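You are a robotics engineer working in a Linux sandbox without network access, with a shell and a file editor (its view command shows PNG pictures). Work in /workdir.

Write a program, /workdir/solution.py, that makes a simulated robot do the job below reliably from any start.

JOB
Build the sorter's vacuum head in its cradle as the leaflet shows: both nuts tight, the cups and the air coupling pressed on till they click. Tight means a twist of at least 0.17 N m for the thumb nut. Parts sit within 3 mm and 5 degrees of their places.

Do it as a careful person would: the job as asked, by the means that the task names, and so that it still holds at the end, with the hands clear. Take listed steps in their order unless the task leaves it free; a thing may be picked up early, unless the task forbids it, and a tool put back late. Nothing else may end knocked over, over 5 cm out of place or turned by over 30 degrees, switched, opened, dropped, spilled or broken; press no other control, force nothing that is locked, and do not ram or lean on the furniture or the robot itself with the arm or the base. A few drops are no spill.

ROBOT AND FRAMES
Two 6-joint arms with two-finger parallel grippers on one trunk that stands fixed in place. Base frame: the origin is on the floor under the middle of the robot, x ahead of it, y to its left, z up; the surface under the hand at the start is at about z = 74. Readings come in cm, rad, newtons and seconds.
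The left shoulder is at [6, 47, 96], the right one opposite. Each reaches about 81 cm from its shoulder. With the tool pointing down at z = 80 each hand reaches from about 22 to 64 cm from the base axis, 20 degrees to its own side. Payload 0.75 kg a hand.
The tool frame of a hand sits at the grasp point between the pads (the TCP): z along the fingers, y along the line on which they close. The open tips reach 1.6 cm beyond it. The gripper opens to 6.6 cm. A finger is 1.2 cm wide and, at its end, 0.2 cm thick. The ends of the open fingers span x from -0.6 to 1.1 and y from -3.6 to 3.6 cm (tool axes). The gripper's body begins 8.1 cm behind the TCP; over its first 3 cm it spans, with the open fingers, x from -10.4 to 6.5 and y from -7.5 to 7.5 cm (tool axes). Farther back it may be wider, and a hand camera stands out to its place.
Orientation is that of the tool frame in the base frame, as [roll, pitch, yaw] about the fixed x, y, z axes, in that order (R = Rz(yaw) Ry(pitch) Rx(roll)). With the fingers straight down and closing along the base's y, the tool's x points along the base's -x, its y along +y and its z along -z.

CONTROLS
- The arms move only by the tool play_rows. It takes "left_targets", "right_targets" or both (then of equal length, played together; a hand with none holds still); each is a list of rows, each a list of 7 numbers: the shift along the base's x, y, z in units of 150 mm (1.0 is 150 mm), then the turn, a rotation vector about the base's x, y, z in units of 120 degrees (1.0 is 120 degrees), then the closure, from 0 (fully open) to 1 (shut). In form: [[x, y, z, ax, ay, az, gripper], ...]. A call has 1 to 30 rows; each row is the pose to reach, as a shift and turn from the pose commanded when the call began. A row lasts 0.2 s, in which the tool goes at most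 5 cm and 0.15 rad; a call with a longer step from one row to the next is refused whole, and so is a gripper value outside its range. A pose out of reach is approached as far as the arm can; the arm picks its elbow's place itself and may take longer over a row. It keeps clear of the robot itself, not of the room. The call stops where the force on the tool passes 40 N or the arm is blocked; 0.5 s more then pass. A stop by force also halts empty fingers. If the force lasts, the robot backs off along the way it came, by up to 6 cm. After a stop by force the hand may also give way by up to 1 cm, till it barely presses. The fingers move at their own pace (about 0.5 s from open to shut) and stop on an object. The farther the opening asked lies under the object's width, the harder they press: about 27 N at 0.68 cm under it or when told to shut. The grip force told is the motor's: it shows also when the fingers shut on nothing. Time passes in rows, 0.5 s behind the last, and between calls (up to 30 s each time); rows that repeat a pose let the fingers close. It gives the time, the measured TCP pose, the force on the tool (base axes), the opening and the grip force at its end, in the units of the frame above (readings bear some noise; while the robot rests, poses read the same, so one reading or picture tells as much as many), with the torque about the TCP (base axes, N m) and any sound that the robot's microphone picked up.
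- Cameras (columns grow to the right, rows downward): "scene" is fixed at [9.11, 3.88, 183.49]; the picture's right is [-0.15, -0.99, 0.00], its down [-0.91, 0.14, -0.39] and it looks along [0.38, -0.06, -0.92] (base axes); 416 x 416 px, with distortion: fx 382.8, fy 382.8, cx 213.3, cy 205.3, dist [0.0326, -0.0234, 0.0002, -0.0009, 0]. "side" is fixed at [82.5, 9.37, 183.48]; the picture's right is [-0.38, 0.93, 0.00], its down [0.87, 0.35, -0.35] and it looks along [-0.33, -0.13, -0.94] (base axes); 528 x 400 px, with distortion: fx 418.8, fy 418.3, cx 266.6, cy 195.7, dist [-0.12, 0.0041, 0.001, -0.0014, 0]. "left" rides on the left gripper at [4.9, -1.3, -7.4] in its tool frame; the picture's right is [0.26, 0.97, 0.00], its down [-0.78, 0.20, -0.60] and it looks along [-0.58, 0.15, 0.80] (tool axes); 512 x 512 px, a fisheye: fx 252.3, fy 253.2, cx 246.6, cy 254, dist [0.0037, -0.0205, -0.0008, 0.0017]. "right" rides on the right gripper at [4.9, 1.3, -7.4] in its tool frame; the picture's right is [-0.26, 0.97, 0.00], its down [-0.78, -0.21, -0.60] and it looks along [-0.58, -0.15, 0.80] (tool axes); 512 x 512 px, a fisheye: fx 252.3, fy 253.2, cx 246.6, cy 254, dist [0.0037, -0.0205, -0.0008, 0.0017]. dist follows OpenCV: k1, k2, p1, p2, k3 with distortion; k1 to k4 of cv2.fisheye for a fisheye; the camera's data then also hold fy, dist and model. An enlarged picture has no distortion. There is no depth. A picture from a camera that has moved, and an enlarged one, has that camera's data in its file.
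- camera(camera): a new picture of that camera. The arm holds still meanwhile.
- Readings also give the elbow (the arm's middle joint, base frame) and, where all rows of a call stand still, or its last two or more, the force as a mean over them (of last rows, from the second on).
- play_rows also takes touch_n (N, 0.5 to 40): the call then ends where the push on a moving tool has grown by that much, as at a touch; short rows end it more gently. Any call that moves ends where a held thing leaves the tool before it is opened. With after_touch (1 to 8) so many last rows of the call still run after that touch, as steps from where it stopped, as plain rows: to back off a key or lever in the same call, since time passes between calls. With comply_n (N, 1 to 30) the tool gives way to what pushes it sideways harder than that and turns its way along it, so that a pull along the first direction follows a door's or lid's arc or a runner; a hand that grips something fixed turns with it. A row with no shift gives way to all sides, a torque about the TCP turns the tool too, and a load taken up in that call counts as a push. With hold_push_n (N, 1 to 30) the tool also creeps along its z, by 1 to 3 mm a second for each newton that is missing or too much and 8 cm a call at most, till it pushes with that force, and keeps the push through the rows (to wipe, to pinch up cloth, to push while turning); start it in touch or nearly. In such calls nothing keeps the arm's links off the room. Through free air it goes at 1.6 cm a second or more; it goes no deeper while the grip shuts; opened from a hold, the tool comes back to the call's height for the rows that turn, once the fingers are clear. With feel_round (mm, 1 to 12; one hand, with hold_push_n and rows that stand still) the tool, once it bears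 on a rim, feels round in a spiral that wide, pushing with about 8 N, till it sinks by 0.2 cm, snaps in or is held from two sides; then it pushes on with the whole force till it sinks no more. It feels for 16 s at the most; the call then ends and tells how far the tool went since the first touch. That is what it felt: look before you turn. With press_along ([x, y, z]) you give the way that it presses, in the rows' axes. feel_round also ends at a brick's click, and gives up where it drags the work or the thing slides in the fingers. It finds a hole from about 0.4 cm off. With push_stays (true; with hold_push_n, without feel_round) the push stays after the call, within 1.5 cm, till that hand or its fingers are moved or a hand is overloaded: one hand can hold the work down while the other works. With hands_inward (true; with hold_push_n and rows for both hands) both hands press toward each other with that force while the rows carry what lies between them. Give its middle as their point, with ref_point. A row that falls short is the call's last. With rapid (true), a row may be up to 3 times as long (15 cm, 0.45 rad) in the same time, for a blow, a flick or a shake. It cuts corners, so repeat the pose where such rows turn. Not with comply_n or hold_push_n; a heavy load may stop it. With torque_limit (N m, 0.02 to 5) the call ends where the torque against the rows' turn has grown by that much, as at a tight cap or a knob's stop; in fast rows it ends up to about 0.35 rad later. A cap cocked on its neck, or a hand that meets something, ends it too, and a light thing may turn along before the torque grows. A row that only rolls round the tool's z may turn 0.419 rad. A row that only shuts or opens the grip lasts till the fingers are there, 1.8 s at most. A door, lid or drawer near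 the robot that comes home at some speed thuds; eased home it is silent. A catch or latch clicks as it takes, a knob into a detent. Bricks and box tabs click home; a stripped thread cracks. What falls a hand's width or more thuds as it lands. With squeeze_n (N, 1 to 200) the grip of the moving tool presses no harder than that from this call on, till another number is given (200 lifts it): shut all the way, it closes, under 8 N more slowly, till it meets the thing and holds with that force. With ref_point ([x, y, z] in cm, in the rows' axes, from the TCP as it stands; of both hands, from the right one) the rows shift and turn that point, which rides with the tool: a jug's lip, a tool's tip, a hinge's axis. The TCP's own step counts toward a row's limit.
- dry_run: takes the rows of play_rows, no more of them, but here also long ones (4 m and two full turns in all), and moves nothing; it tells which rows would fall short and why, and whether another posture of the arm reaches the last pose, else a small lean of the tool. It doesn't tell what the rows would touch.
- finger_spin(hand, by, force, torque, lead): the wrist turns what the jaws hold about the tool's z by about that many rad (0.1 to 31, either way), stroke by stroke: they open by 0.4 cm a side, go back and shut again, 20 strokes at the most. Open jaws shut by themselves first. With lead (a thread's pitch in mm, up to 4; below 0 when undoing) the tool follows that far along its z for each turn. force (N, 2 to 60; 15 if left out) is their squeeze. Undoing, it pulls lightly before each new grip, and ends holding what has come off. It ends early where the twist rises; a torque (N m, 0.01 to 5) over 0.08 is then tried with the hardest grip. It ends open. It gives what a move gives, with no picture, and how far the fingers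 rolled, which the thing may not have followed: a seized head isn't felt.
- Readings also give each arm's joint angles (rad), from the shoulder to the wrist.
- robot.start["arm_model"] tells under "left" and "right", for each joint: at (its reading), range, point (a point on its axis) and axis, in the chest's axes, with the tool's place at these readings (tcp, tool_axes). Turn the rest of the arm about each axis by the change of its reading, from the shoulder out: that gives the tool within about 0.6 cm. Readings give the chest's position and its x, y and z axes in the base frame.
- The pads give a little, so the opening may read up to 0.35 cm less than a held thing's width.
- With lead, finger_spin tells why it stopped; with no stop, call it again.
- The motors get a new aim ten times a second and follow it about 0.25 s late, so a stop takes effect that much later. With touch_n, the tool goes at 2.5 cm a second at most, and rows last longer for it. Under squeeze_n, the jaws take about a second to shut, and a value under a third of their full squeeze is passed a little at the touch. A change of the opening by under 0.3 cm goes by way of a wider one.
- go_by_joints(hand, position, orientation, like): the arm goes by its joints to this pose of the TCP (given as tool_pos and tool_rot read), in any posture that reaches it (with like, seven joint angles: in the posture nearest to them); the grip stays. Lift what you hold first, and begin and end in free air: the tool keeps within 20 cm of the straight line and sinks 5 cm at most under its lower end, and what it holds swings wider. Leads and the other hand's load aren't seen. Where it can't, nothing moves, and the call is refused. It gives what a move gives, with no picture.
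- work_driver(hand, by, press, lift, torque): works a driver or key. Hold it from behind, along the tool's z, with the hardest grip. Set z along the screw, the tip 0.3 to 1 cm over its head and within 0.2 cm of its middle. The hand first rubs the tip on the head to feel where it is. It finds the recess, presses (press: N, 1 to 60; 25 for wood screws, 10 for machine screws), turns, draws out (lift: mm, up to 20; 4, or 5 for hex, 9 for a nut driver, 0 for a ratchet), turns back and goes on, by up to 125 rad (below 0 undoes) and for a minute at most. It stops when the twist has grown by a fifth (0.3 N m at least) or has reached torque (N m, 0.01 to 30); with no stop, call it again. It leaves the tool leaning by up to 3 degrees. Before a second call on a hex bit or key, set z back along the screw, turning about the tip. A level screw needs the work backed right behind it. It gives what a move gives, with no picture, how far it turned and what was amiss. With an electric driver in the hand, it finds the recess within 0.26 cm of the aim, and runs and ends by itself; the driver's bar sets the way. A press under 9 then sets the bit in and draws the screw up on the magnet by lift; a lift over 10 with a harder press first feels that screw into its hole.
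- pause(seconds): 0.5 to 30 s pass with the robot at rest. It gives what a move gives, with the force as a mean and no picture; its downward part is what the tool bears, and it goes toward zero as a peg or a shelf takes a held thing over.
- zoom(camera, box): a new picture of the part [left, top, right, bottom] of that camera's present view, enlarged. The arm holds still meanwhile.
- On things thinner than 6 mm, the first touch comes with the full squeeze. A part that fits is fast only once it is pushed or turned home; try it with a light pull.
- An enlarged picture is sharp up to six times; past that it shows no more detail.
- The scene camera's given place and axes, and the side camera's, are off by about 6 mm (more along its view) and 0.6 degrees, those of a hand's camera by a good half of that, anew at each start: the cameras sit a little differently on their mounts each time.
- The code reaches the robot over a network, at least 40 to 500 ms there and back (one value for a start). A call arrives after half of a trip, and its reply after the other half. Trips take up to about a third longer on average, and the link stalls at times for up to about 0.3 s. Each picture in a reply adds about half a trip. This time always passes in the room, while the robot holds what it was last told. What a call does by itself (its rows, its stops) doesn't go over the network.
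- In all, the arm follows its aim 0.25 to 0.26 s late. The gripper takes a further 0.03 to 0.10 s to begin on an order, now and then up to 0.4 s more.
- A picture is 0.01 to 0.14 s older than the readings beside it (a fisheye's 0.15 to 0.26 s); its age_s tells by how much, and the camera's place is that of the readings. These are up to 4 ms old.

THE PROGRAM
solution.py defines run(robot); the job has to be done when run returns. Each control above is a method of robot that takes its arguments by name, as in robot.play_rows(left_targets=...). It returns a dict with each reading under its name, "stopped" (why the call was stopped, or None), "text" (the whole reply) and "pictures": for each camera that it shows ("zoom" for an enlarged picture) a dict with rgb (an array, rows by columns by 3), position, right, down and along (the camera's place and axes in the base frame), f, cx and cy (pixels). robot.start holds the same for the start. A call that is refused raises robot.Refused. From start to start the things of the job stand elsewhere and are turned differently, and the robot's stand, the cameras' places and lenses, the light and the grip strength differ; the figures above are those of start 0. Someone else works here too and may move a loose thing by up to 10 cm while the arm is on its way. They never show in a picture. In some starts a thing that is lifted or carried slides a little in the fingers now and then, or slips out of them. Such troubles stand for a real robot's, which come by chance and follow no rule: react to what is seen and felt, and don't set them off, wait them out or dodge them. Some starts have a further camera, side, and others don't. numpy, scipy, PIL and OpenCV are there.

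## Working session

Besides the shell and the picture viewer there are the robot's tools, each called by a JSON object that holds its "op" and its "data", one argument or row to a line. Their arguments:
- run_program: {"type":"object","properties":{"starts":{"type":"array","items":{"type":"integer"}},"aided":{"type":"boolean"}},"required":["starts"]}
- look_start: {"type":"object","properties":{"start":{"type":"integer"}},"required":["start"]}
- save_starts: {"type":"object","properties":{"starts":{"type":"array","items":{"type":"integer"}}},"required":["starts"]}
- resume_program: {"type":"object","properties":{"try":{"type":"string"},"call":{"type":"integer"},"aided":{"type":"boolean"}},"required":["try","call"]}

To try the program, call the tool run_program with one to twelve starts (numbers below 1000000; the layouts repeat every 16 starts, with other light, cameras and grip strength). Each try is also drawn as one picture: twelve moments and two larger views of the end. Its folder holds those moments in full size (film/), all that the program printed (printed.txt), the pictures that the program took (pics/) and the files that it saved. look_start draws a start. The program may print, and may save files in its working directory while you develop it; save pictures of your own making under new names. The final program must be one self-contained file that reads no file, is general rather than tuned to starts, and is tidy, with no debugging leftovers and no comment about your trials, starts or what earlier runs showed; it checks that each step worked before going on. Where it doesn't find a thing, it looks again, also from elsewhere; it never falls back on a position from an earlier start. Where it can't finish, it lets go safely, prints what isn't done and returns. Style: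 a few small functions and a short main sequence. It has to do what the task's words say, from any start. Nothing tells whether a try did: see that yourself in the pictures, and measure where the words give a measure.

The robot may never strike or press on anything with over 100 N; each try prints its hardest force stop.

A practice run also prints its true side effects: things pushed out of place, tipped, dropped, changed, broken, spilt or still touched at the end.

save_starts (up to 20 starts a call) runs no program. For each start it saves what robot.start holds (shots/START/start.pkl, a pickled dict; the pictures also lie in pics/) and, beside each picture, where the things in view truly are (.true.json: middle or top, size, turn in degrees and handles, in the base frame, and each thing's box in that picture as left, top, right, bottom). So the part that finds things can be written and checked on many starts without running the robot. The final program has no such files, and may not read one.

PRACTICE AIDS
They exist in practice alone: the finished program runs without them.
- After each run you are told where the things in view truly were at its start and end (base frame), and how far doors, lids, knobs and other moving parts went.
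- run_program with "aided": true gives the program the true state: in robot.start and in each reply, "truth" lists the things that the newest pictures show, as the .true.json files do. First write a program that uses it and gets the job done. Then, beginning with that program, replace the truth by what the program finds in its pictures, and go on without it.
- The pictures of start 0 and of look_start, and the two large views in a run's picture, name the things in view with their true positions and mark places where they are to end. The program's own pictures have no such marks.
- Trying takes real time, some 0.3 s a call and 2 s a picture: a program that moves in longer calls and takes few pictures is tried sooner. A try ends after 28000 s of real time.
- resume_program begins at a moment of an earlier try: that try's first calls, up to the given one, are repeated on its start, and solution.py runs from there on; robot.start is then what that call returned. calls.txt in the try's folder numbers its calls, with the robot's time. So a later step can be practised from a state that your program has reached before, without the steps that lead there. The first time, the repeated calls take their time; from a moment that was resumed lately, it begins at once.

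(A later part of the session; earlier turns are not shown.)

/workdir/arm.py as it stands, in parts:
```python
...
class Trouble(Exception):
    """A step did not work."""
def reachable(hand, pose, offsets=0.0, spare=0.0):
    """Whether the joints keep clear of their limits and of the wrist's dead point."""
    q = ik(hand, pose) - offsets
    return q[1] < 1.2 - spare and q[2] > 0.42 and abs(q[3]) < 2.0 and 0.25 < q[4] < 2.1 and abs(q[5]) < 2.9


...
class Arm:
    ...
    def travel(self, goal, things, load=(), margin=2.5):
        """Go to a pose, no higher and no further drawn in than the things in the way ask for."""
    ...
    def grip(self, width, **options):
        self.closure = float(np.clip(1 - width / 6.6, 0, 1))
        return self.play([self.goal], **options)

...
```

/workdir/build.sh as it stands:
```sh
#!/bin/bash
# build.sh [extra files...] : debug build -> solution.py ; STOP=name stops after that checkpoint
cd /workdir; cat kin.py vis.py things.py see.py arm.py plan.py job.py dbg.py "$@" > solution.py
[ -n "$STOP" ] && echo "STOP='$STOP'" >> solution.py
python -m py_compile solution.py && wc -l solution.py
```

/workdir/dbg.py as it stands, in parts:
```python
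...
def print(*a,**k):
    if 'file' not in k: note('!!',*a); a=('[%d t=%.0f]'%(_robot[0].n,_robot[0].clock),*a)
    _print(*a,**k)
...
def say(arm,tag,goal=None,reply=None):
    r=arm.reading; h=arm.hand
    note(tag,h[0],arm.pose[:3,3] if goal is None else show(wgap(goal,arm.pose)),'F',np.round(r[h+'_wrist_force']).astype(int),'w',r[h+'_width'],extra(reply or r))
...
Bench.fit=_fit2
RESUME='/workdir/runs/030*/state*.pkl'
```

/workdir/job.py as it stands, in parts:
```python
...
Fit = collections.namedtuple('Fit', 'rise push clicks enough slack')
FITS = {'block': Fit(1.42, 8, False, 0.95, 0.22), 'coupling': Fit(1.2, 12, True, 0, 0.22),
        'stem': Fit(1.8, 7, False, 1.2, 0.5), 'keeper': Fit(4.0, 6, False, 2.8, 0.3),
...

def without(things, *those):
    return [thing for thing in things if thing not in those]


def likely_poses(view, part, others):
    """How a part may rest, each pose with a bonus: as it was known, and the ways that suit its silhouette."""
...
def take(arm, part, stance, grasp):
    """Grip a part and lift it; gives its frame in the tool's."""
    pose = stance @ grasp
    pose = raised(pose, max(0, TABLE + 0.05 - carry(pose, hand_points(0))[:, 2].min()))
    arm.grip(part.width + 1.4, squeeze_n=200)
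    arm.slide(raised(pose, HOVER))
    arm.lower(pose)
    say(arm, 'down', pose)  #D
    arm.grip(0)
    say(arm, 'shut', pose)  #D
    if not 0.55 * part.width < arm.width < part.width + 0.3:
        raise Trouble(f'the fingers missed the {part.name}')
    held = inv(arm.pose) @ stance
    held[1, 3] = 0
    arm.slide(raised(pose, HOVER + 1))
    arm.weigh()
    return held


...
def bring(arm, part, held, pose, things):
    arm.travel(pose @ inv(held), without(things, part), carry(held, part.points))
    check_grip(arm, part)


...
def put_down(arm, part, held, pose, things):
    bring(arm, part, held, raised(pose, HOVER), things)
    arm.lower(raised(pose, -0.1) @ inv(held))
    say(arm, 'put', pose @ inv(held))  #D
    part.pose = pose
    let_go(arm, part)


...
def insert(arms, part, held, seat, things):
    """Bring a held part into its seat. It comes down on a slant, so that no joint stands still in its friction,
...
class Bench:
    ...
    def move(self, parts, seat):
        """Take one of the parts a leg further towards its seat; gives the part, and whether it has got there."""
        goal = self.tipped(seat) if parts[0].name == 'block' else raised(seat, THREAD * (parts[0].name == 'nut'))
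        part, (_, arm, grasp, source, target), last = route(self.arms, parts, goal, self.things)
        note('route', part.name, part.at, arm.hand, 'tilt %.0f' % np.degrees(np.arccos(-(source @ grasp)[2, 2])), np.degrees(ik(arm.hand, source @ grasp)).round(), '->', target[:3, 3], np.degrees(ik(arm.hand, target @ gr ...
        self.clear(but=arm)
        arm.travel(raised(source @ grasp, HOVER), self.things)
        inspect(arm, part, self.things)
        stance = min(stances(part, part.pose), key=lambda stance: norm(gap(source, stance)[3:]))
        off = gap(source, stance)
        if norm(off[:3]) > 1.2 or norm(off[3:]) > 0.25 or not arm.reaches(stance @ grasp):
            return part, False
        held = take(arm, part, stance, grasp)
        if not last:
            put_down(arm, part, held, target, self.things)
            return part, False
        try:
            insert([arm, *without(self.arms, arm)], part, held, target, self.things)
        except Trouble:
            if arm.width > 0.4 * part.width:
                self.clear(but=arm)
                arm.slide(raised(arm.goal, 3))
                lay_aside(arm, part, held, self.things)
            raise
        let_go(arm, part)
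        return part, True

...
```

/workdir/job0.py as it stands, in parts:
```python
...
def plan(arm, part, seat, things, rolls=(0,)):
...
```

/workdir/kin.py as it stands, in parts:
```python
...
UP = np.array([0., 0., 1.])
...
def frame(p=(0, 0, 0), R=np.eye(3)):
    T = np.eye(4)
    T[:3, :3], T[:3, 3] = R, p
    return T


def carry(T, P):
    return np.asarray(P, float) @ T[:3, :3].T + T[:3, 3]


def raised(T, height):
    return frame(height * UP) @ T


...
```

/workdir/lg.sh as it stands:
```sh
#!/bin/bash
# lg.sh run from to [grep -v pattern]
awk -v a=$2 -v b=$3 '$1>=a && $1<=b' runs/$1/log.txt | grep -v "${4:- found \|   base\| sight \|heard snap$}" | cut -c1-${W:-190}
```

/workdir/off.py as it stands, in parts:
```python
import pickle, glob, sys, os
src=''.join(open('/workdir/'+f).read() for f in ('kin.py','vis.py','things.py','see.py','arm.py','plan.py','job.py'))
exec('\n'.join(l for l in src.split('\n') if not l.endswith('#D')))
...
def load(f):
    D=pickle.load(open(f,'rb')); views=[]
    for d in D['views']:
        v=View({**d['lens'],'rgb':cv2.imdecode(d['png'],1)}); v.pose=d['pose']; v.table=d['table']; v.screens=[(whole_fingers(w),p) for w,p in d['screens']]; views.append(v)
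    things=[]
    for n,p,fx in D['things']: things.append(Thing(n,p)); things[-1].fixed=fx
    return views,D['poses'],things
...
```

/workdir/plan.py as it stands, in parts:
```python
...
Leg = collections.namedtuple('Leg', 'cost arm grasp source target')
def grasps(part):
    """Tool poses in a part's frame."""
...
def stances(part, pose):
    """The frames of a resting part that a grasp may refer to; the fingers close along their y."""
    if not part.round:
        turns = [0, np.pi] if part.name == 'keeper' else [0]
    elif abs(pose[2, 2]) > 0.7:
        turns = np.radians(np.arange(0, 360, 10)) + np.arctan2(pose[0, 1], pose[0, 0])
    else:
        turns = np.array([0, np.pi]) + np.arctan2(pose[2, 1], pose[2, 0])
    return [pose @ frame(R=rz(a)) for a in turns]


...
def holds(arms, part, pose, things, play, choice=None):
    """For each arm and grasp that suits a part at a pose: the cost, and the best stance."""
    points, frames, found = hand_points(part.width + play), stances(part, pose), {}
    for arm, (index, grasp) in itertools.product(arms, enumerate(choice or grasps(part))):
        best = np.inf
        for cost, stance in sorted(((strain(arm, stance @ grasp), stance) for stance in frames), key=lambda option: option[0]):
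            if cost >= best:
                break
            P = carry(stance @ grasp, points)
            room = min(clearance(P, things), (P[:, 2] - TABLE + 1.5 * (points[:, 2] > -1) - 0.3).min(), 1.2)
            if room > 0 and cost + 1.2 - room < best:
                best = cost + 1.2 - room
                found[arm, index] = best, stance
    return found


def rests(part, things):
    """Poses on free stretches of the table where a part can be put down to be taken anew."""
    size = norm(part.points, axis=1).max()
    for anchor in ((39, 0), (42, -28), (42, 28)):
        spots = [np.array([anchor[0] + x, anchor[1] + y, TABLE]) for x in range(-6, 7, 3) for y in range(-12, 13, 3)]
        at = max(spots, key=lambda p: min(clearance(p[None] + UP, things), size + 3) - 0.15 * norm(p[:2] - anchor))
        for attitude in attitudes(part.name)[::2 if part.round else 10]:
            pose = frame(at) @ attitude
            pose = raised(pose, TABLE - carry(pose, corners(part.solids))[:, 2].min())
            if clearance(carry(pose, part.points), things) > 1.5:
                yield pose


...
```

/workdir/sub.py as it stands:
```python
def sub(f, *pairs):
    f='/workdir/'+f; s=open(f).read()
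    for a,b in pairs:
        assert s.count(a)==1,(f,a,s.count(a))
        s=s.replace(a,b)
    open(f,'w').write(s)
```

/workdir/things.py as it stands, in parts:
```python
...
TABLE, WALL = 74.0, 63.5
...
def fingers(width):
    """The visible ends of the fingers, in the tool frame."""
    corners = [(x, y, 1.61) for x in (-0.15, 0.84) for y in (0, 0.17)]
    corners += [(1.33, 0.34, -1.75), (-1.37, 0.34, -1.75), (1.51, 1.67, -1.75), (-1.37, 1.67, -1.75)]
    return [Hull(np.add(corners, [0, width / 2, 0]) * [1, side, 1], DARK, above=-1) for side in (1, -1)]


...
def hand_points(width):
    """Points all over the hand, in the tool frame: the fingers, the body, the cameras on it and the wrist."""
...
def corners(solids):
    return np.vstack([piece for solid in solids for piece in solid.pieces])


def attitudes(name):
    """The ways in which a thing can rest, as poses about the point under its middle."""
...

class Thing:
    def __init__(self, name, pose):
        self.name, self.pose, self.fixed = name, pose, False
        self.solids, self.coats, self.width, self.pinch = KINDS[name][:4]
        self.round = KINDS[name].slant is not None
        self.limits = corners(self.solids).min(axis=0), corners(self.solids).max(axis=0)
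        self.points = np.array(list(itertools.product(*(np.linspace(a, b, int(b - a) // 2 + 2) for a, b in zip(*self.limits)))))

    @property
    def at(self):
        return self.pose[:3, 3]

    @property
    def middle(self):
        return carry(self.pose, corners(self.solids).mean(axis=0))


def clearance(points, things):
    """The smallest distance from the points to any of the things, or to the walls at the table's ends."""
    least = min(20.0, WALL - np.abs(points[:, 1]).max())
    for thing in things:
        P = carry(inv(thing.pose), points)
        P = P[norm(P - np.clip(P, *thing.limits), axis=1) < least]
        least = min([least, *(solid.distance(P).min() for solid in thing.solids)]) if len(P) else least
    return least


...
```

```bash
cd /workdir; cat > /tmp/e.py <<'EOF'
import sys; sys.path.insert(0,'/workdir')
from sub import sub
sub('things.py',('''class Thing:
    def __init__(self, name, pose):
        self.name, self.pose, self.fixed = name, pose, False
''','''class Thing:
    """fixed: it stays where it is from now on; anyhow: the fingers may close on it from any side."""

    def __init__(self, name, pose):
        self.name, self.pose, self.fixed, self.anyhow = name, pose, False, False
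'''),('''        return carry(self.pose, corners(self.solids).mean(axis=0))

''','''        return carry(self.pose, corners(self.solids).mean(axis=0))

    @property
    def span(self):
        """How wide it may be between the fingers."""
        return np.hypot(self.width, self.limits[1][2]) if self.anyhow else self.width


def without(things, *those):
    return [thing for thing in things if thing not in those]

'''))
sub('job.py',('''def without(things, *those):
    return [thing for thing in things if thing not in those]


''',''),
("arm.grip(part.width + 1.4, squeeze_n=200)","arm.grip(part.span + 1.4, squeeze_n=200)"),
("arm.width < part.width + 0.3:","arm.width < part.span + 0.3:"),
("            put_down(arm, part, held, target, self.things)\n","            put_down(arm, part, held, target, self.things)\n            part.pose = target @ inv(stance) @ part.pose\n"),
("    say(arm, 'put', pose @ inv(held))  #D\n    part.pose = pose\n","    say(arm, 'put', pose @ inv(held))  #D\n"),
("Fit(1.42, 8, False, 0.95, 0.22)","Fit(1.42, 8, False, 1.2, 0.22)"),
("    arm.travel(pose @ inv(held), without(things, part), carry(held, part.points))","    arm.travel(pose @ inv(held), without(things, part), carry(held, part.points))"),
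)
s=open('/workdir/plan.py').read()
a=s.index('def rests(')
s=s[:a]+'''def free_spots(part, things):
    """Points on free stretches of the table, where a part can be put down to be taken anew."""
    size = norm(part.points, axis=1).max()
    for anchor in ((39, 0), (42, -28), (42, 28)):
        spots = [np.array([anchor[0] + x, anchor[1] + y, TABLE]) for x in range(-6, 7, 3) for y in range(-12, 13, 3)]
        yield max(spots, key=lambda p: min(clearance(p[None] + UP, things), size + 3) - 0.15 * norm(p[:2] - anchor))


def rests(part, things):
    for at, attitude in itertools.product(free_spots(part, things), attitudes(part.name)[::2 if part.round else 10]):
        pose = frame(at) @ attitude
        pose = raised(pose, TABLE - carry(pose, corners(part.solids))[:, 2].min())
        if clearance(carry(pose, part.points), things) > 1.5:
            yield pose


def easiest(sources, targets, after=0.0):
    """The cheapest leg between two sets of holds."""
    legs = [Leg(sources[key][0] + targets[key][0] + 1.5 + after, *key, sources[key][1], targets[key][1])
            for key in sources if key in targets]
    return min(legs, key=lambda leg: leg.cost, default=Leg(np.inf, None, None, None, None))


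def waypoints(arms, part, targets, things):
    """The holds for each way to rest a part on the table, with the cost of going on from there in one or two legs."""
    stops = [holds(arms, part, pose, things, 1.4) for pose in rests(part, things)]
    direct = [(stop, easiest(stop, targets).cost) for stop in stops]
    return [(stop, min(cost, *(easiest(stop, *onward).cost for onward in direct))) for stop, cost in direct]


def nearer(arms, part, things):
    """The leg that brings a part to the middle of the table as it lies, gripped from any side."""
    part.anyhow, height = True, carry(part.pose, corners(part.solids))[:, 2].min()
    sources = holds(arms, part, part.pose, things, 1.4)
    poses = [frame(at - [*part.middle[:2], height]) @ part.pose for at in free_spots(part, things)]
    return min((easiest(sources, holds(arms, part, pose, things, 1.4)) for pose in poses), key=lambda leg: leg.cost)


def route(arms, parts, goal, things):
    """Choose one of the parts and the first leg of its way to a goal; tell also whether that leg ends there."""
    for part in parts:
        part.anyhow = False
    sources = {part: holds(arms, part, part.pose, without(things, part), 1.4) for part in parts}
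    targets = holds(arms, parts[0], goal, without(things, *parts), 0.8)
    options = [(part, easiest(sources[part], targets), True) for part in parts]
    if min(leg.cost for _, leg, _ in options) > 4.5:
        stops = waypoints(arms, parts[0], targets, without(things, parts[0]))
        options += [(part, easiest(sources[part], *stop), False) for part in parts for stop in stops]
    part, leg, last = min(options, key=lambda option: option[1].cost)
    if leg.cost == np.inf and part.round:
        leg, last = nearer(arms, part, without(things, part)), False
    if leg.cost == np.inf:
        raise Trouble(f'no way to take the {part.name} to its place')
    return part, leg._replace(grasp=grasps(part)[leg.grasp]), last
'''
open('/workdir/plan.py','w').write(s)
sub('plan.py',('''    if not part.round:
        turns = [0, np.pi]''','''    if part.anyhow:
        pose = frame(Thing(part.name, pose).middle - part.pinch * UP)
    if not part.round:
        turns = [0, np.pi]'''),("hand_points(part.width + play)","hand_points(min(part.span + play, 6.6))"))
EOF
python /tmp/e.py; grep -n "put_down\|lay_aside" job.py; sed -i "s#^RESUME=.*#RESUME='/workdir/runs/034_start12/state*.pkl'#" dbg.py
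cat > k15.py <<'EOF'
exec(open('/workdir/off.py').read())
import time
class A:
    def __init__(s,h): s.hand=h; s.offsets=np.zeros(6)
    def reaches(s,p,spare=0.0): return reachable(s.hand,p,s.offsets,spare)
arms=[A('left'),A('right')]
S=pickle.load(open('/workdir/runs/034_start12/state0570.pkl','rb')); things=[]
for n,p,fx in S['things']:
    if fx: things.append(Thing(n,p)); things[-1].fixed=fx
block=[t for t in things if t.name=='block'][0]; seat=block.pose@frame((6.9,0,5.4))
name=sys.argv[1]
for at in ((72.8,-40.8),(76,-28),(79,-45),(70,-55),(60,-58),(67,-30),(70,-15),(30,-45),(25,0),(66,5),(51,0),(59,-30)):
    out=''
    for att in [attitudes(name)[i] for i in (0,1,4,7,10,-1)]:
        part=Thing(name,frame([*at,TABLE])@att); t0=time.time()
        try: p,leg,last=route(arms,[part],seat,things+[part]); out+=' %s%4.1f'%('A' if part.anyhow else 'D' if last else 'R',leg.cost)
        except Trouble: out+='  ---- '
    print(at,out,'%.1fs'%(time.time()-t0),flush=True)
EOF
export OMP_NUM_THREADS=1; timeout 560 python k15.py cup
```

```text
80:def put_down(arm, part, held, pose, things):
87:def lay_aside(arm, part, held, things):
92:        put_down(arm, part, held, min(options, key=lambda option: option[0])[1], things)
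398:            put_down(arm, part, held, target, self.things)
407:                lay_aside(arm, part, held, self.things)
(72.8, -40.8)  D 2.1 R 4.7 R 5.0 A 2.2 A 2.2 R 6.7 2.4s
(76, -28)   ----   ----   ----   ----   ----   ----  4.2s
(79, -45)  D 3.4 A 3.5 A 3.5 A 3.5 A 3.5 A 3.6 4.9s
(70, -55)  D 2.0 R 4.6 A 2.0 A 2.0 D 2.6 R 6.7 3.6s
(60, -58)  D 2.3 A 1.9 R 5.7 D 2.6 D 2.5 R 6.6 3.1s
(67, -30)  D 2.0 R 4.4 A 2.2 A 2.2 A 2.2 A 2.2 5.5s
(70, -15)  D 3.1 A 3.6 A 3.6 A 3.6 A 3.6 R 7.2 2.6s
(30, -45)  D 2.2 D 2.2 D 2.3 D 2.3 D 2.4 R 6.4 2.6s
(25, 0)  D 2.0 D 2.5 D 3.1 D 3.2 D 2.5 R 6.6 3.2s
(66, 5)   ----   ----   ----   ----   ----   ----  4.3s
(51, 0)  D 2.6 R 5.5 A 2.6 A 2.6 A 2.6 R 6.7 2.6s
(59, -30)  D 2.0 R 3.9 R 5.7 A 1.5 D 3.1 R 6.6 2.7s
```

```bash
cd /workdir; ./build.sh; grep "furnish" runs/034_start12/log.txt
```

```text
1523 solution.py
  46   75 furnish leaflet [ 70.89 -13.13  74.  ] 0.83
  46   75 furnish rack [ 63.  -32.3  74. ] 0.70
```

{"op": "resume_program", "data": {
  "try": "034_start12",
  "call": 570
}}

```text
start 12: the program ran to its end; ended at 1178 s after 44 calls; force stops 0; side effects: none; picture: runs/035_start12/film.png
truly, at the start (base frame, cm): manifold block middle [38.8, 40.4, 76.4], turned 24.0 degrees; brass stem middle [63.0, -23.0, 77.3], turned -90.0 degrees; brass stem middle [63.0, -27.5, 77.3], turned -90.0 degrees; brass stem middle [63.0, -32.0, 77.3], turned -90.0 degrees; brass stem middle [63.0, -36.5, 77.3], turned -90.0 degrees; keeper plate middle [63.0, 33.0, 75.8], turned -90.0 degrees; suction cup middle [44.5, -36.9, 75.3], turned -28.0 degrees; suction cup middle [52.2, -32.8, 75.3], turned 84.0 degrees; suction cup middle [72.9, -40.6, 75.3], turned 78.0 degrees; suction cup middle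 [73.7, -47.1, 75.3], turned -66.0 degrees; thumb nut middle [45.1, -8.4, 75.1], turned 136.0 degrees; thumb nut middle [54.3, -25.9, 75.1], turned -144.0 degrees; air coupling middle [58.4, -19.1, 76.1], turned 110.0 degrees
truly, at the end (base frame, cm): manifold block middle [59.0, 0.0, 77.6], turned -90.0 degrees; brass stem middle [57.0, 6.9, 78.9], turned -12.0 degrees; brass stem middle [57.0, 2.3, 78.9], turned 5.0 degrees; brass stem middle [57.0, -2.3, 78.9], turned -36.0 degrees; brass stem middle [57.0, -6.9, 78.9], turned -57.0 degrees; keeper plate middle [57.0, 0.0, 78.0], turned -90.0 degrees; suction cup middle [57.0, -2.3, 81.9], turned 124.0 degrees; suction cup middle [57.0, 2.3, 81.9], turned -126.0 degrees; suction cup middle [57.0, 6.9, 81.9], turned 147.0 degrees; suction cup middle [57.0, -6.9, 81.9], turned -78.0 degrees; thumb nut middle [57.1, 11.8, 79.4], turned 110.0 degrees; thumb nut middle [56.9, -11.8, 79.4], turned 166.0 degrees; air coupling middle [61.4, 0.0, 78.8], turned 159.0 degrees
[610 t=1163] The vacuum head is built.
```

```bash
cd /workdir; W=190 ./lg.sh 035_start12 0 2000
```

```text
 570    0 resumed /workdir/runs/034_start12/state0570.pkl 0.07285383285784819
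 570    0 == done setup real 1995
 570    0 == done block real 1995
 570    0 == done coupling real 1995
 570    0 == done stem real 1995
 570    0 == done stem real 1995
 570    0 == done stem real 1995
 570    0 == done stem real 1995
 570    0 == done keeper real 1995
 570    0 == done nut real 1995
 570    0 == done nut real 1995
 570    0 == done cup real 1995
 570    0 == done cup real 1995
 570    0 == done cup real 1995
 570    0 route cup [ 72.4  -42.11  74.9 ] right tilt 25 [ 6. 64. 44. -4. 47.  8.] -> [39.    0.   73.42] [56. 45. 84. -5. 27. 10.] False 2.2
 573 1097 inspect cup [-0.12 -0.53 -0.42 | 2.5 -0.4 1.8] 0.93L 0.93L 0.93L 0.87L 0.87L
 577 1104 down r [0.07 0.08 -0.02 | 0.0 0.1 0.2] F [-3  0  3] w 5.3 
 578 1105 shut r [0.10 -0.00 -0.05 | 0.0 -0.0 0.2] F [-7  0  2] w 2.55 
 583 1116 put r [-0.11 0.02 -0.15 | -0.1 0.2 0.1] F [-1 -2  5] w 2.53 
 587 1121 route cup [40.17 -0.92 74.84] right tilt 21 [ 62.  64.  43. -21.  78. 106.] -> [56.53 -7.37 80.54] [24. 57. 60. 64. 57. 79.] True 2.8
 589 1126 inspect cup [-0.19 -0.21 -0.08 | -0.9 -1.8 1.6] 0.96L 0.96L 0.96L 0.91L 0.23^
 593 1133 down r [-0.02 0.02 -0.08 | -0.3 0.1 -0.0] F [ 0 -1  1] w 4.29 
 594 1135 shut r [-0.02 0.00 -0.16 | -0.3 -0.0 -0.0] F [ -4 -11   4] w 2.64 
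 600 1148 line_up 0.84 [0.09 0.20 0.11 | 0.8 -1.7 0.0]
 602 1153 near r [-0.11 0.07 0.10 | 0.2 -0.2 0.4] F [-10   3   3] w 2.64 
 604 1158 pressed r [0.30 0.12 0.06 | 1.6 -1.7 -0.2] F [ 5 -2 -2] w 2.62 went: [0.18, 0.1, -1.22] / heard: snap / stopped in row 3 (right): SANK
 610 1163 seated cup 0.93 [0.02 0.01 -0.01 | -0.4 0.2 -0.0]
 610 1163 == done cup real 2121
 610 1163 !! The vacuum head is built.
 610 1163 times {'play_rows': (31, 99), 'zoom': (6, 9), 'go_by_joints': (3, 7)} real 2121 cpu 12
```

{"op": "run_program", "data": {
  "starts": [16,17,18,19,20,21,22,23,24,25,26,28]
}}

```text
start 16: the program ran to its end; ended at 1059 s after 568 calls; force stops 0; side effects: none; picture: runs/036_start16/film.png
truly, at the start (base frame, cm): manifold block middle [41.1, 28.8, 76.4], turned -159.0 degrees; brass stem middle [63.0, -23.0, 77.3], turned -90.0 degrees; brass stem middle [63.0, -27.5, 77.3], turned -90.0 degrees; brass stem middle [63.0, -32.0, 77.3], turned -90.0 degrees; brass stem middle [63.0, -36.5, 77.3], turned -90.0 degrees; keeper plate middle [63.0, 33.0, 75.8], turned -90.0 degrees; suction cup middle [48.9, -31.8, 75.3], turned -180.0 degrees; suction cup middle [42.6, -8.8, 75.3], turned -57.0 degrees; suction cup middle [68.4, -46.1, 75.3], turned 12.0 degrees; suction cup middle [57.4, -23.7, 75.3], turned 107.0 degrees; thumb nut middle [72.1, -34.2, 75.1], turned 6.0 degrees; thumb nut middle [50.8, 10.0, 75.1], turned 170.0 degrees; air coupling middle [43.0, -30.0, 76.1], turned 42.0 degrees
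truly, at the end (base frame, cm): manifold block middle [59.1, 0.0, 77.6], turned -90.0 degrees; brass stem middle [57.1, 6.9, 78.9], turned -1.0 degrees; brass stem middle [57.1, 2.3, 78.9], turned -38.0 degrees; brass stem middle [57.1, -6.9, 78.9], turned -56.0 degrees; brass stem middle [57.1, -2.3, 78.9], turned -58.0 degrees; keeper plate middle [57.0, 0.0, 78.0], turned -90.0 degrees; suction cup middle [57.1, -6.9, 81.9], turned 41.0 degrees; suction cup middle [57.1, 6.9, 81.9], turned -36.0 degrees; suction cup middle [57.1, 2.3, 81.9], turned 82.0 degrees; suction cup middle [57.1, -2.3, 81.9], turned 149.0 degrees; thumb nut middle [57.1, -11.8, 79.4], turned 1.0 degrees; thumb nut middle [57.1, 11.8, 79.4], turned 82.0 degrees; air coupling middle [61.5, 0.0, 78.8], turned -178.0 degrees
[564 t=1043] The vacuum head is built.

start 17: the program ran to its end; ended at 1137 s after 675 calls; force stops 0; side effects: none; picture: runs/036_start17/film.png
truly, at the start (base frame, cm): manifold block middle [38.5, 10.1, 76.4], turned -155.0 degrees; brass stem middle [63.0, -23.0, 77.3], turned -90.0 degrees; brass stem middle [63.0, -27.5, 77.3], turned -90.0 degrees; brass stem middle [63.0, -32.0, 77.3], turned -90.0 degrees; brass stem middle [63.0, -36.5, 77.3], turned -90.0 degrees; keeper plate middle [63.0, 33.0, 75.8], turned -90.0 degrees; suction cup middle [67.9, -15.8, 75.3], turned -117.0 degrees; suction cup middle [48.8, -10.1, 75.3], turned -94.0 degrees; suction cup middle [60.0, -47.9, 75.3], turned -33.0 degrees; suction cup middle [72.5, -28.1, 75.3], turned -12.0 degrees; thumb nut middle [41.8, -21.5, 75.1], turned -39.0 degrees; thumb nut middle [42.4, -10.4, 75.1], turned -20.0 degrees; air coupling middle [31.7, -29.0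, 76.1], turned 118.0 degrees
truly, at the end (base frame, cm): manifold block middle [59.1, 0.0, 77.6], turned -90.0 degrees; brass stem middle [57.1, 2.3, 78.9], turned -33.0 degrees; brass stem middle [57.1, -6.9, 78.9], turned -64.0 degrees; brass stem middle [57.1, -2.3, 78.9], turned -61.0 degrees; brass stem middle [57.1, 6.9, 78.9], turned -146.0 degrees; keeper plate middle [57.1, -0.1, 78.0], turned -90.0 degrees; suction cup middle [57.1, -2.3, 81.9], turned -106.0 degrees; suction cup middle [57.1, 6.9, 81.9], turned -63.0 degrees; suction cup middle [57.1, -6.9, 81.9], turned -5.0 degrees; suction cup middle [57.1, 2.3, 81.9], turned 23.0 degrees; thumb nut middle [57.0, -11.8, 79.4], turned -76.0 degrees; thumb nut middle [57.1, 11.8, 79.4], turned -23.0 degrees; air coupling middle [61.5, 0.0, 78.8], turned -52.0 degrees
[672 t=1123] The vacuum head is built.

start 18: the program ran to its end; ended at 1068 s after 593 calls; force stops 0; side effects: none; picture: runs/036_start18/film.png
truly, at the start (base frame, cm): manifold block middle [47.0, 9.8, 76.4], turned -110.0 degrees; brass stem middle [63.0, -23.0, 77.3], turned -90.0 degrees; brass stem middle [63.0, -27.5, 77.3], turned -90.0 degrees; brass stem middle [63.0, -32.0, 77.3], turned -90.0 degrees; brass stem middle [63.0, -36.5, 77.3], turned -90.0 degrees; keeper plate middle [63.0, 33.0, 75.8], turned -90.0 degrees; suction cup middle [38.0, -9.0, 75.3], turned -85.0 degrees; suction cup middle [44.8, -44.5, 75.3], turned -17.0 degrees; suction cup middle [38.9, -26.4, 75.3], turned 99.0 degrees; suction cup middle [42.4, -18.0, 75.3], turned 173.0 degrees; thumb nut middle [55.2, -45.4, 75.1], turned 47.0 degrees; thumb nut middle [56.3, -19.9, 75.1], turned -180.0 degrees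; air coupling middle [56.2, -25.2, 76.1], turned 108.0 degrees
truly, at the end (base frame, cm): manifold block middle [59.0, 0.1, 77.6], turned -90.0 degrees; brass stem middle [57.0, 6.9, 78.9], turned 0.0 degrees; brass stem middle [57.0, 2.3, 78.9], turned -34.0 degrees; brass stem middle [57.0, -2.3, 78.9], turned -51.0 degrees; brass stem middle [57.0, -6.9, 78.9], turned -68.0 degrees; keeper plate middle [57.0, 0.0, 78.0], turned -90.0 degrees; suction cup middle [57.0, 6.9, 81.9], turned -65.0 degrees; suction cup middle [57.0, -6.9, 81.9], turned -139.0 degrees; suction cup middle [57.0, -2.3, 81.9], turned -121.0 degrees; suction cup middle [57.0, 2.3, 81.9], turned -49.0 degrees; thumb nut middle [57.0, 11.8, 79.4], turned 72.0 degrees; thumb nut middle [57.1, -11.8, 79.4], turned 3.0 degrees; air coupling middle [61.4, 0.1, 78.8], turned -141.0 degrees
[589 t=1052] The vacuum head is built.

start 19: the program ran to its end; ended at 1089 s after 609 calls; force stops 0; side effects: none; picture: runs/036_start19/film.png
truly, at the start (base frame, cm): manifold block middle [42.4, 31.0, 76.4], turned -66.0 degrees; brass stem middle [63.0, -23.0, 77.3], turned -90.0 degrees; brass stem middle [63.0, -27.5, 77.3], turned -90.0 degrees; brass stem middle [63.0, -32.0, 77.3], turned -90.0 degrees; brass stem middle [63.0, -36.5, 77.3], turned -90.0 degrees; keeper plate middle [63.0, 33.0, 75.8], turned -90.0 degrees; suction cup middle [42.3, -5.2, 75.3], turned 123.0 degrees; suction cup middle [69.0, -16.0, 75.3], turned -117.0 degrees; suction cup middle [51.1, -1.8, 75.3], turned -162.0 degrees; suction cup middle [55.3, -42.4, 75.3], turned 101.0 degrees; thumb nut middle [55.6, -31.5, 75.1], turned -156.0 degrees; thumb nut middle [44.5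, -42.0, 75.1], turned -74.0 degrees; air coupling middle [63.6, -49.9, 76.1], turned 63.0 degrees
truly, at the end (base frame, cm): manifold block middle [59.1, 0.1, 77.6], turned -90.0 degrees; brass stem middle [57.1, 6.9, 78.9], turned -4.0 degrees; brass stem middle [57.1, 2.4, 78.9], turned -34.0 degrees; brass stem middle [57.1, -2.3, 78.9], turned -36.0 degrees; brass stem middle [57.1, -6.9, 78.9], turned -56.0 degrees; keeper plate middle [57.0, 0.0, 78.0], turned -90.0 degrees; suction cup middle [57.1, 6.9, 81.9], turned 145.0 degrees; suction cup middle [57.1, 2.4, 81.9], turned -97.0 degrees; suction cup middle [57.1, -6.9, 81.9], turned -122.0 degrees; suction cup middle [57.1, -2.3, 81.9], turned 99.0 degrees; thumb nut middle [57.1, -11.7, 79.4], turned -166.0 degrees; thumb nut middle [57.1, 11.9, 79.4], turned -48.0 degrees; air coupling middle [61.5, 0.1, 78.8], turned -176.0 degrees
[605 t=1074] The vacuum head is built.

start 20: the program ran to its end; ended at 1169 s after 577 calls; force stops 0; side effects: none; picture: runs/036_start20/film.png
truly, at the start (base frame, cm): manifold block middle [44.0, 20.1, 76.4], turned -160.0 degrees; brass stem middle [63.0, -23.0, 77.3], turned -90.0 degrees; brass stem middle [63.0, -27.5, 77.3], turned -90.0 degrees; brass stem middle [63.0, -32.0, 77.3], turned -90.0 degrees; brass stem middle [63.0, -36.5, 77.3], turned -90.0 degrees; keeper plate middle [63.0, 33.0, 75.8], turned -90.0 degrees; suction cup middle [46.5, -1.4, 75.3], turned -42.0 degrees; suction cup middle [51.8, -7.1, 75.3], turned 40.0 degrees; suction cup middle [44.5, -40.3, 75.3], turned 83.0 degrees; suction cup middle [42.0, -12.6, 75.3], turned -170.0 degrees; thumb nut middle [51.8, -35.8, 75.1], turned 129.0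 degrees; thumb nut middle [37.7, -28.7, 75.1], turned -159.0 degrees; air coupling middle [56.0, -30.8, 76.1], turned 78.0 degrees
truly, at the end (base frame, cm): manifold block middle [59.0, -0.1, 77.6], turned -90.0 degrees; brass stem middle [57.0, 6.8, 78.9], turned -4.0 degrees; brass stem middle [57.0, 2.2, 78.9], turned -40.0 degrees; brass stem middle [57.0, -2.4, 78.9], turned -57.0 degrees; brass stem middle [56.9, -7.0, 78.9], turned -58.0 degrees; keeper plate middle [57.0, -0.1, 78.0], turned -90.0 degrees; suction cup middle [57.0, 6.8, 81.9], turned -31.0 degrees; suction cup middle [56.9, -7.0, 81.9], turned 90.0 degrees; suction cup middle [57.0, 2.2, 81.9], turned -45.0 degrees; suction cup middle [57.0, -2.4, 81.9], turned 70.0 degrees; thumb nut middle [57.0, 11.7, 79.4], turned -17.0 degrees; thumb nut middle [56.9, -11.9, 79.4], turned 105.0 degrees; air coupling middle [61.4, -0.1, 78.8], turned -163.0 degrees
[573 t=1152] The vacuum head is built.

start 21: the program ran to its end; ended at 721 s after 305 calls; force stops 0; side effects: none; picture: runs/036_start21/film.png
truly, at the start (base frame, cm): manifold block middle [41.5, 30.0, 76.4], turned 61.0 degrees; brass stem middle [63.0, -23.0, 77.3], turned -90.0 degrees; brass stem middle [63.0, -27.5, 77.3], turned -90.0 degrees; brass stem middle [63.0, -32.0, 77.3], turned -90.0 degrees; brass stem middle [63.0, -36.5, 77.3], turned -90.0 degrees; keeper plate middle [63.0, 33.0, 75.8], turned -90.0 degrees; suction cup middle [48.1, -19.4, 75.3], turned -18.0 degrees; suction cup middle [41.7, -45.2, 75.3], turned -107.0 degrees; suction cup middle [40.8, -10.7, 75.3], turned 96.0 degrees; suction cup middle [49.7, -33.8, 75.3], turned -75.0 degrees; thumb nut middle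 [46.1, -39.9, 75.1], turned -41.0 degrees; thumb nut middle [46.1, -13.0, 75.1], turned 159.0 degrees; air coupling middle [55.4, -43.4, 76.1], turned 148.0 degrees
truly, at the end (base frame, cm): manifold block middle [35.2, 23.1, 77.8], turned -142.0 degrees; brass stem middle [63.0, -23.0, 77.3], turned -90.0 degrees; brass stem middle [63.0, -27.5, 77.3], turned -90.0 degrees; brass stem middle [63.0, -32.0, 77.3], turned -90.0 degrees; brass stem middle [63.0, -36.5, 77.3], turned -90.0 degrees; keeper plate middle [63.0, 33.0, 75.8], turned -90.0 degrees; suction cup middle [48.1, -19.4, 75.3], turned -18.0 degrees; suction cup middle [41.7, -45.2, 75.3], turned -107.0 degrees; suction cup middle [40.8, -10.7, 75.3], turned 96.0 degrees; suction cup middle [49.7, -33.8, 75.3], turned -75.0 degrees; thumb nut middle [46.1, -39.9, 75.1], turned -41.0 degrees; thumb nut middle [46.1, -13.0, 75.1], turned 159.0 degrees; air coupling middle [55.4, -43.4, 76.1], turned 148.0 degrees
[59 t=133] the left arm did not get there: stopped in row 16 (left hand): the held thing left the tool; the commanded pose is now the measured one; trying again
[89 t=190] the block is not where it was; trying again
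[116 t=244] the block is not where it was; trying again
[162 t=357] the block is not where it was; trying again
[209 t=478] the block is not where it was; trying again
[256 t=595] the block is not where it was; trying again
[303 t=712] The vacuum head is not finished: the block is not where it was.

start 22: the program ran to its end; ended at 1168 s after 633 calls; force stops 0; side effects: none; picture: runs/036_start22/film.png
truly, at the start (base frame, cm): manifold block middle [42.3, 18.1, 76.4], turned 73.0 degrees; brass stem middle [63.0, -23.0, 77.3], turned -90.0 degrees; brass stem middle [63.0, -27.5, 77.3], turned -90.0 degrees; brass stem middle [63.0, -32.0, 77.3], turned -90.0 degrees; brass stem middle [63.0, -36.5, 77.3], turned -90.0 degrees; keeper plate middle [63.0, 33.0, 75.8], turned -90.0 degrees; suction cup middle [50.1, -23.0, 75.3], turned -25.0 degrees; suction cup middle [50.4, -10.0, 75.3], turned -132.0 degrees; suction cup middle [72.6, -27.3, 75.3], turned -110.0 degrees; suction cup middle [33.2, -24.7, 75.3], turned -83.0 degrees; thumb nut middle [69.8, -18.5, 75.1], turned -6.0 degrees; thumb nut middle [54.6, -42.3, 75.1], turned 77.0 degrees; air coupling middle [64.5, -47.0, 74.9], turned -176.0 degrees
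truly, at the end (base frame, cm): manifold block middle [59.0, 0.0, 77.6], turned -90.0 degrees; brass stem middle [57.1, -6.9, 78.9], turned -79.0 degrees; brass stem middle [57.1, -2.3, 78.9], turned -60.0 degrees; brass stem middle [57.0, 2.3, 78.9], turned -131.0 degrees; brass stem middle [57.0, 6.9, 78.9], turned -121.0 degrees; keeper plate middle [57.0, -0.1, 78.0], turned -90.0 degrees; suction cup middle [57.0, 6.9, 81.9], turned -99.0 degrees; suction cup middle [57.1, -2.3, 81.9], turned -103.0 degrees; suction cup middle [57.0, 2.3, 81.9], turned -88.0 degrees; suction cup middle [57.1, -6.9, 81.9], turned 137.0 degrees; thumb nut middle [57.1, -11.8, 79.4], turned -149.0 degrees; thumb nut middle [57.0, 11.8, 79.4], turned 109.0 degrees; air coupling middle [61.4, 0.0, 78.8], turned 26.0 degrees
[629 t=1153] The vacuum head is built.

start 23: the program ran to its end; ended at 1310 s after 587 calls; force stops 0; side effects: none; picture: runs/036_start23/film.png
truly, at the start (base frame, cm): manifold block middle [43.3, 42.9, 76.4], turned -40.0 degrees; brass stem middle [63.0, -23.0, 77.3], turned -90.0 degrees; brass stem middle [63.0, -27.5, 77.3], turned -90.0 degrees; brass stem middle [63.0, -32.0, 77.3], turned -90.0 degrees; brass stem middle [63.0, -36.5, 77.3], turned -90.0 degrees; keeper plate middle [63.0, 33.0, 75.8], turned -90.0 degrees; suction cup middle [54.6, -35.4, 75.3], turned 134.0 degrees; suction cup middle [68.2, -16.5, 75.3], turned -124.0 degrees; suction cup middle [39.1, -40.0, 75.3], turned 170.0 degrees; suction cup middle [52.0, -1.0, 75.3], turned 102.0 degrees; thumb nut middle [50.6, -6.4, 75.1], turned 89.0 degrees; thumb nut middle [49.9, -27.8, 75.1], turned 2.0 degrees; air coupling middle [48.1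, -23.1, 76.1], turned 44.0 degrees
truly, at the end (base frame, cm): manifold block middle [59.1, 0.1, 77.6], turned -90.0 degrees; brass stem middle [57.1, 7.0, 78.9], turned 5.0 degrees; brass stem middle [57.1, 2.3, 78.9], turned -37.0 degrees; brass stem middle [57.1, -2.2, 78.9], turned -51.0 degrees; brass stem middle [57.1, -6.8, 78.9], turned -56.0 degrees; keeper plate middle [57.0, 0.0, 78.0], turned -90.0 degrees; suction cup middle [57.1, 7.0, 81.9], turned -86.0 degrees; suction cup middle [57.1, 2.3, 81.9], turned -123.0 degrees; suction cup middle [57.1, -2.2, 81.9], turned 49.0 degrees; suction cup middle [57.1, -6.8, 81.9], turned 141.0 degrees; thumb nut middle [57.1, 11.9, 79.4], turned 92.0 degrees; thumb nut middle [57.1, -11.7, 79.4], turned -16.0 degrees; air coupling middle [61.5, 0.1, 78.8], turned 174.0 degrees
[584 t=1294] The vacuum head is built.

start 24: the program ran to its end; ended at 1860 s after 983 calls; force stops 1, the hardest at 40 N; side effects: none; picture: runs/036_start24/film.png
truly, at the start (base frame, cm): manifold block middle [41.1, 41.1, 76.4], turned -115.0 degrees; brass stem middle [63.0, -23.0, 77.3], turned -90.0 degrees; brass stem middle [63.0, -27.5, 77.3], turned -90.0 degrees; brass stem middle [63.0, -32.0, 77.3], turned -90.0 degrees; brass stem middle [63.0, -36.5, 77.3], turned -90.0 degrees; keeper plate middle [63.0, 33.0, 75.8], turned -90.0 degrees; suction cup middle [70.3, -14.8, 75.3], turned 39.0 degrees; suction cup middle [48.8, -9.3, 75.3], turned 112.0 degrees; suction cup middle [40.3, -10.2, 75.3], turned -46.0 degrees; suction cup middle [43.7, -46.8, 75.3], turned -179.0 degrees; thumb nut middle [46.2, -39.0, 75.1], turned -25.0 degrees; thumb nut middle [67.9, -36.8,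 75.1], turned 169.0 degrees; air coupling middle [45.7, -32.9, 76.1], turned -176.0 degrees
truly, at the end (base frame, cm): manifold block middle [59.1, 0.0, 77.6], turned -90.0 degrees; brass stem middle [57.1, 6.9, 78.9], turned 8.0 degrees; brass stem middle [57.1, -6.9, 78.9], turned -60.0 degrees; brass stem middle [57.1, -2.3, 78.9], turned -72.0 degrees; brass stem middle [57.1, 2.3, 78.9], turned -143.0 degrees; keeper plate middle [57.0, 0.0, 78.0], turned -90.0 degrees; suction cup middle [57.1, -2.3, 81.9], turned 68.0 degrees; suction cup middle [57.1, 6.9, 81.9], turned 114.0 degrees; suction cup middle [65.9, 2.0, 75.1], turned -114.0 degrees; suction cup middle [57.1, 2.3, 81.9], turned 116.0 degrees; thumb nut middle [57.1, 11.8, 79.4], turned -7.0 degrees; thumb nut middle [57.1, -11.8, 79.4], turned 22.0 degrees; air coupling middle [61.5, 0.0, 78.8], turned 73.0 degrees
[511 t=1030] the left arm did not get there: stopped in row 3 (left hand): the force on the tool passed its limit at 40 N (the readings are from after the stop); the commanded pose is now the measured one; trying again
[618 t=1237] the left arm did not get there: out of reach; trying again
[678 t=1346] the cup is not where it was; trying again
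[681 t=1355] the right arm did not get there: out of reach
[752 t=1481] no way to take the cup to its place; trying again
[781 t=1527] no way to take the cup to its place; trying again
[807 t=1565] no way to take the cup to its place; trying again
[851 t=1644] no way to take the cup to its place; trying again
[895 t=1716] no way to take the cup to its place; trying again
[939 t=1788] no way to take the cup to its place; trying again
[983 t=1860] The vacuum head is not finished: no way to take the cup to its place.

start 25: the program ran to its end; ended at 1142 s after 583 calls; force stops 0; side effects: none; picture: runs/036_start25/film.png
truly, at the start (base frame, cm): manifold block middle [44.5, 35.7, 76.4], turned 111.0 degrees; brass stem middle [63.0, -23.0, 77.3], turned -90.0 degrees; brass stem middle [63.0, -27.5, 77.3], turned -90.0 degrees; brass stem middle [63.0, -32.0, 77.3], turned -90.0 degrees; brass stem middle [63.0, -36.5, 77.3], turned -90.0 degrees; keeper plate middle [63.0, 33.0, 75.8], turned -90.0 degrees; suction cup middle [35.5, -6.2, 75.3], turned 61.0 degrees; suction cup middle [46.8, -3.7, 75.3], turned 88.0 degrees; suction cup middle [53.2, -35.3, 75.3], turned -106.0 degrees; suction cup middle [41.6, -41.1, 75.3], turned 59.0 degrees; thumb nut middle [53.4, -29.1, 75.1], turned -128.0 degrees; thumb nut middle [68.7, -30.8, 75.1], turned -141.0 degrees; air coupling middle [75.2, -27.3, 76.1], turned 165.0 degrees
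truly, at the end (base frame, cm): manifold block middle [59.0, 0.0, 77.6], turned -90.0 degrees; brass stem middle [57.1, -6.9, 78.9], turned -78.0 degrees; brass stem middle [57.0, -2.3, 78.9], turned -65.0 degrees; brass stem middle [57.0, 2.3, 78.9], turned -124.0 degrees; brass stem middle [57.0, 6.9, 78.9], turned -122.0 degrees; keeper plate middle [57.0, -0.1, 78.0], turned -90.0 degrees; suction cup middle [57.0, 6.9, 81.9], turned 81.0 degrees; suction cup middle [57.0, -2.3, 81.9], turned 57.0 degrees; suction cup middle [57.0, 2.3, 81.9], turned 174.0 degrees; suction cup middle [57.1, -6.9, 81.9], turned -31.0 degrees; thumb nut middle [57.0, 11.8, 79.4], turned -129.0 degrees; thumb nut middle [57.1, -11.8, 79.4], turned 64.0 degrees; air coupling middle [61.4, 0.0, 78.8], turned 175.0 degrees
[580 t=1127] The vacuum head is built.

start 26: the program ran to its end; ended at 1091 s after 576 calls; force stops 0; side effects: none; picture: runs/036_start26/film.png
truly, at the start (base frame, cm): manifold block middle [43.6, 28.2, 76.4], turned -86.0 degrees; brass stem middle [63.0, -23.0, 77.3], turned -90.0 degrees; brass stem middle [63.0, -27.5, 77.3], turned -90.0 degrees; brass stem middle [63.0, -32.0, 77.3], turned -90.0 degrees; brass stem middle [63.0, -36.5, 77.3], turned -90.0 degrees; keeper plate middle [63.0, 33.0, 75.8], turned -90.0 degrees; suction cup middle [36.2, -15.4, 75.3], turned 95.0 degrees; suction cup middle [50.7, 2.2, 75.3], turned 87.0 degrees; suction cup middle [40.6, -4.5, 75.3], turned 146.0 degrees; suction cup middle [53.4, -24.9, 75.3], turned -172.0 degrees; thumb nut middle [46.8, -2.7, 75.1], turned -95.0 degrees; thumb nut middle [75.8, -27.7, 75.1], turned -164.0 degrees; air coupling middle [42.5, -39.0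, 76.1], turned 16.0 degrees
truly, at the end (base frame, cm): manifold block middle [59.0, 0.1, 77.6], turned -90.0 degrees; brass stem middle [57.0, 7.0, 78.9], turned -7.0 degrees; brass stem middle [57.0, 2.4, 78.9], turned 6.0 degrees; brass stem middle [57.0, -2.2, 78.9], turned -50.0 degrees; brass stem middle [57.0, -6.8, 78.9], turned -57.0 degrees; keeper plate middle [57.0, 0.1, 78.0], turned -90.0 degrees; suction cup middle [57.0, 2.4, 81.9], turned -76.0 degrees; suction cup middle [57.0, -6.8, 81.9], turned 115.0 degrees; suction cup middle [57.0, 7.0, 81.9], turned 155.0 degrees; suction cup middle [57.0, -2.2, 81.9], turned -122.0 degrees; thumb nut middle [56.9, 11.9, 79.4], turned -119.0 degrees; thumb nut middle [57.0, -11.7, 79.4], turned -22.0 degrees; air coupling middle [61.4, 0.1, 78.8], turned 158.0 degrees
[573 t=1076] The vacuum head is built.

start 28: the program ran to its end; ended at 1119 s after 696 calls; force stops 0; side effects: none; picture: runs/036_start28/film.png
truly, at the start (base frame, cm): manifold block middle [38.8, 40.4, 76.4], turned 24.0 degrees; brass stem middle [63.0, -23.0, 77.3], turned -90.0 degrees; brass stem middle [63.0, -27.5, 77.3], turned -90.0 degrees; brass stem middle [63.0, -32.0, 77.3], turned -90.0 degrees; brass stem middle [63.0, -36.5, 77.3], turned -90.0 degrees; keeper plate middle [63.0, 33.0, 75.8], turned -90.0 degrees; suction cup middle [44.5, -36.9, 75.3], turned -28.0 degrees; suction cup middle [52.2, -32.8, 75.3], turned 84.0 degrees; suction cup middle [72.9, -40.6, 75.3], turned 78.0 degrees; suction cup middle [73.7, -47.1, 75.3], turned -66.0 degrees; thumb nut middle [45.1, -8.4, 75.1], turned 136.0 degrees; thumb nut middle [54.3, -25.8, 75.1], turned -144.0 degrees;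 air coupling middle [58.5, -19.1, 76.1], turned 110.0 degrees
truly, at the end (base frame, cm): manifold block middle [59.1, 0.1, 77.6], turned -90.0 degrees; brass stem middle [57.1, 7.0, 78.9], turned -12.0 degrees; brass stem middle [57.1, 2.4, 78.9], turned 11.0 degrees; brass stem middle [57.1, -2.2, 78.9], turned -34.0 degrees; brass stem middle [57.1, -6.8, 78.9], turned -57.0 degrees; keeper plate middle [57.0, 0.1, 78.0], turned -90.0 degrees; suction cup middle [57.1, -6.8, 81.9], turned -158.0 degrees; suction cup middle [57.1, -2.2, 81.9], turned -116.0 degrees; suction cup middle [57.1, 7.0, 81.9], turned 168.0 degrees; suction cup middle [57.1, 2.4, 81.9], turned -6.0 degrees; thumb nut middle [57.1, 11.9, 79.4], turned 121.0 degrees; thumb nut middle [57.0, -11.7, 79.4], turned 156.0 degrees; air coupling middle [61.5, 0.1, 78.8], turned 160.0 degrees
[392 t=638] the fingers missed the nut; trying again
[692 t=1104] The vacuum head is built.
```

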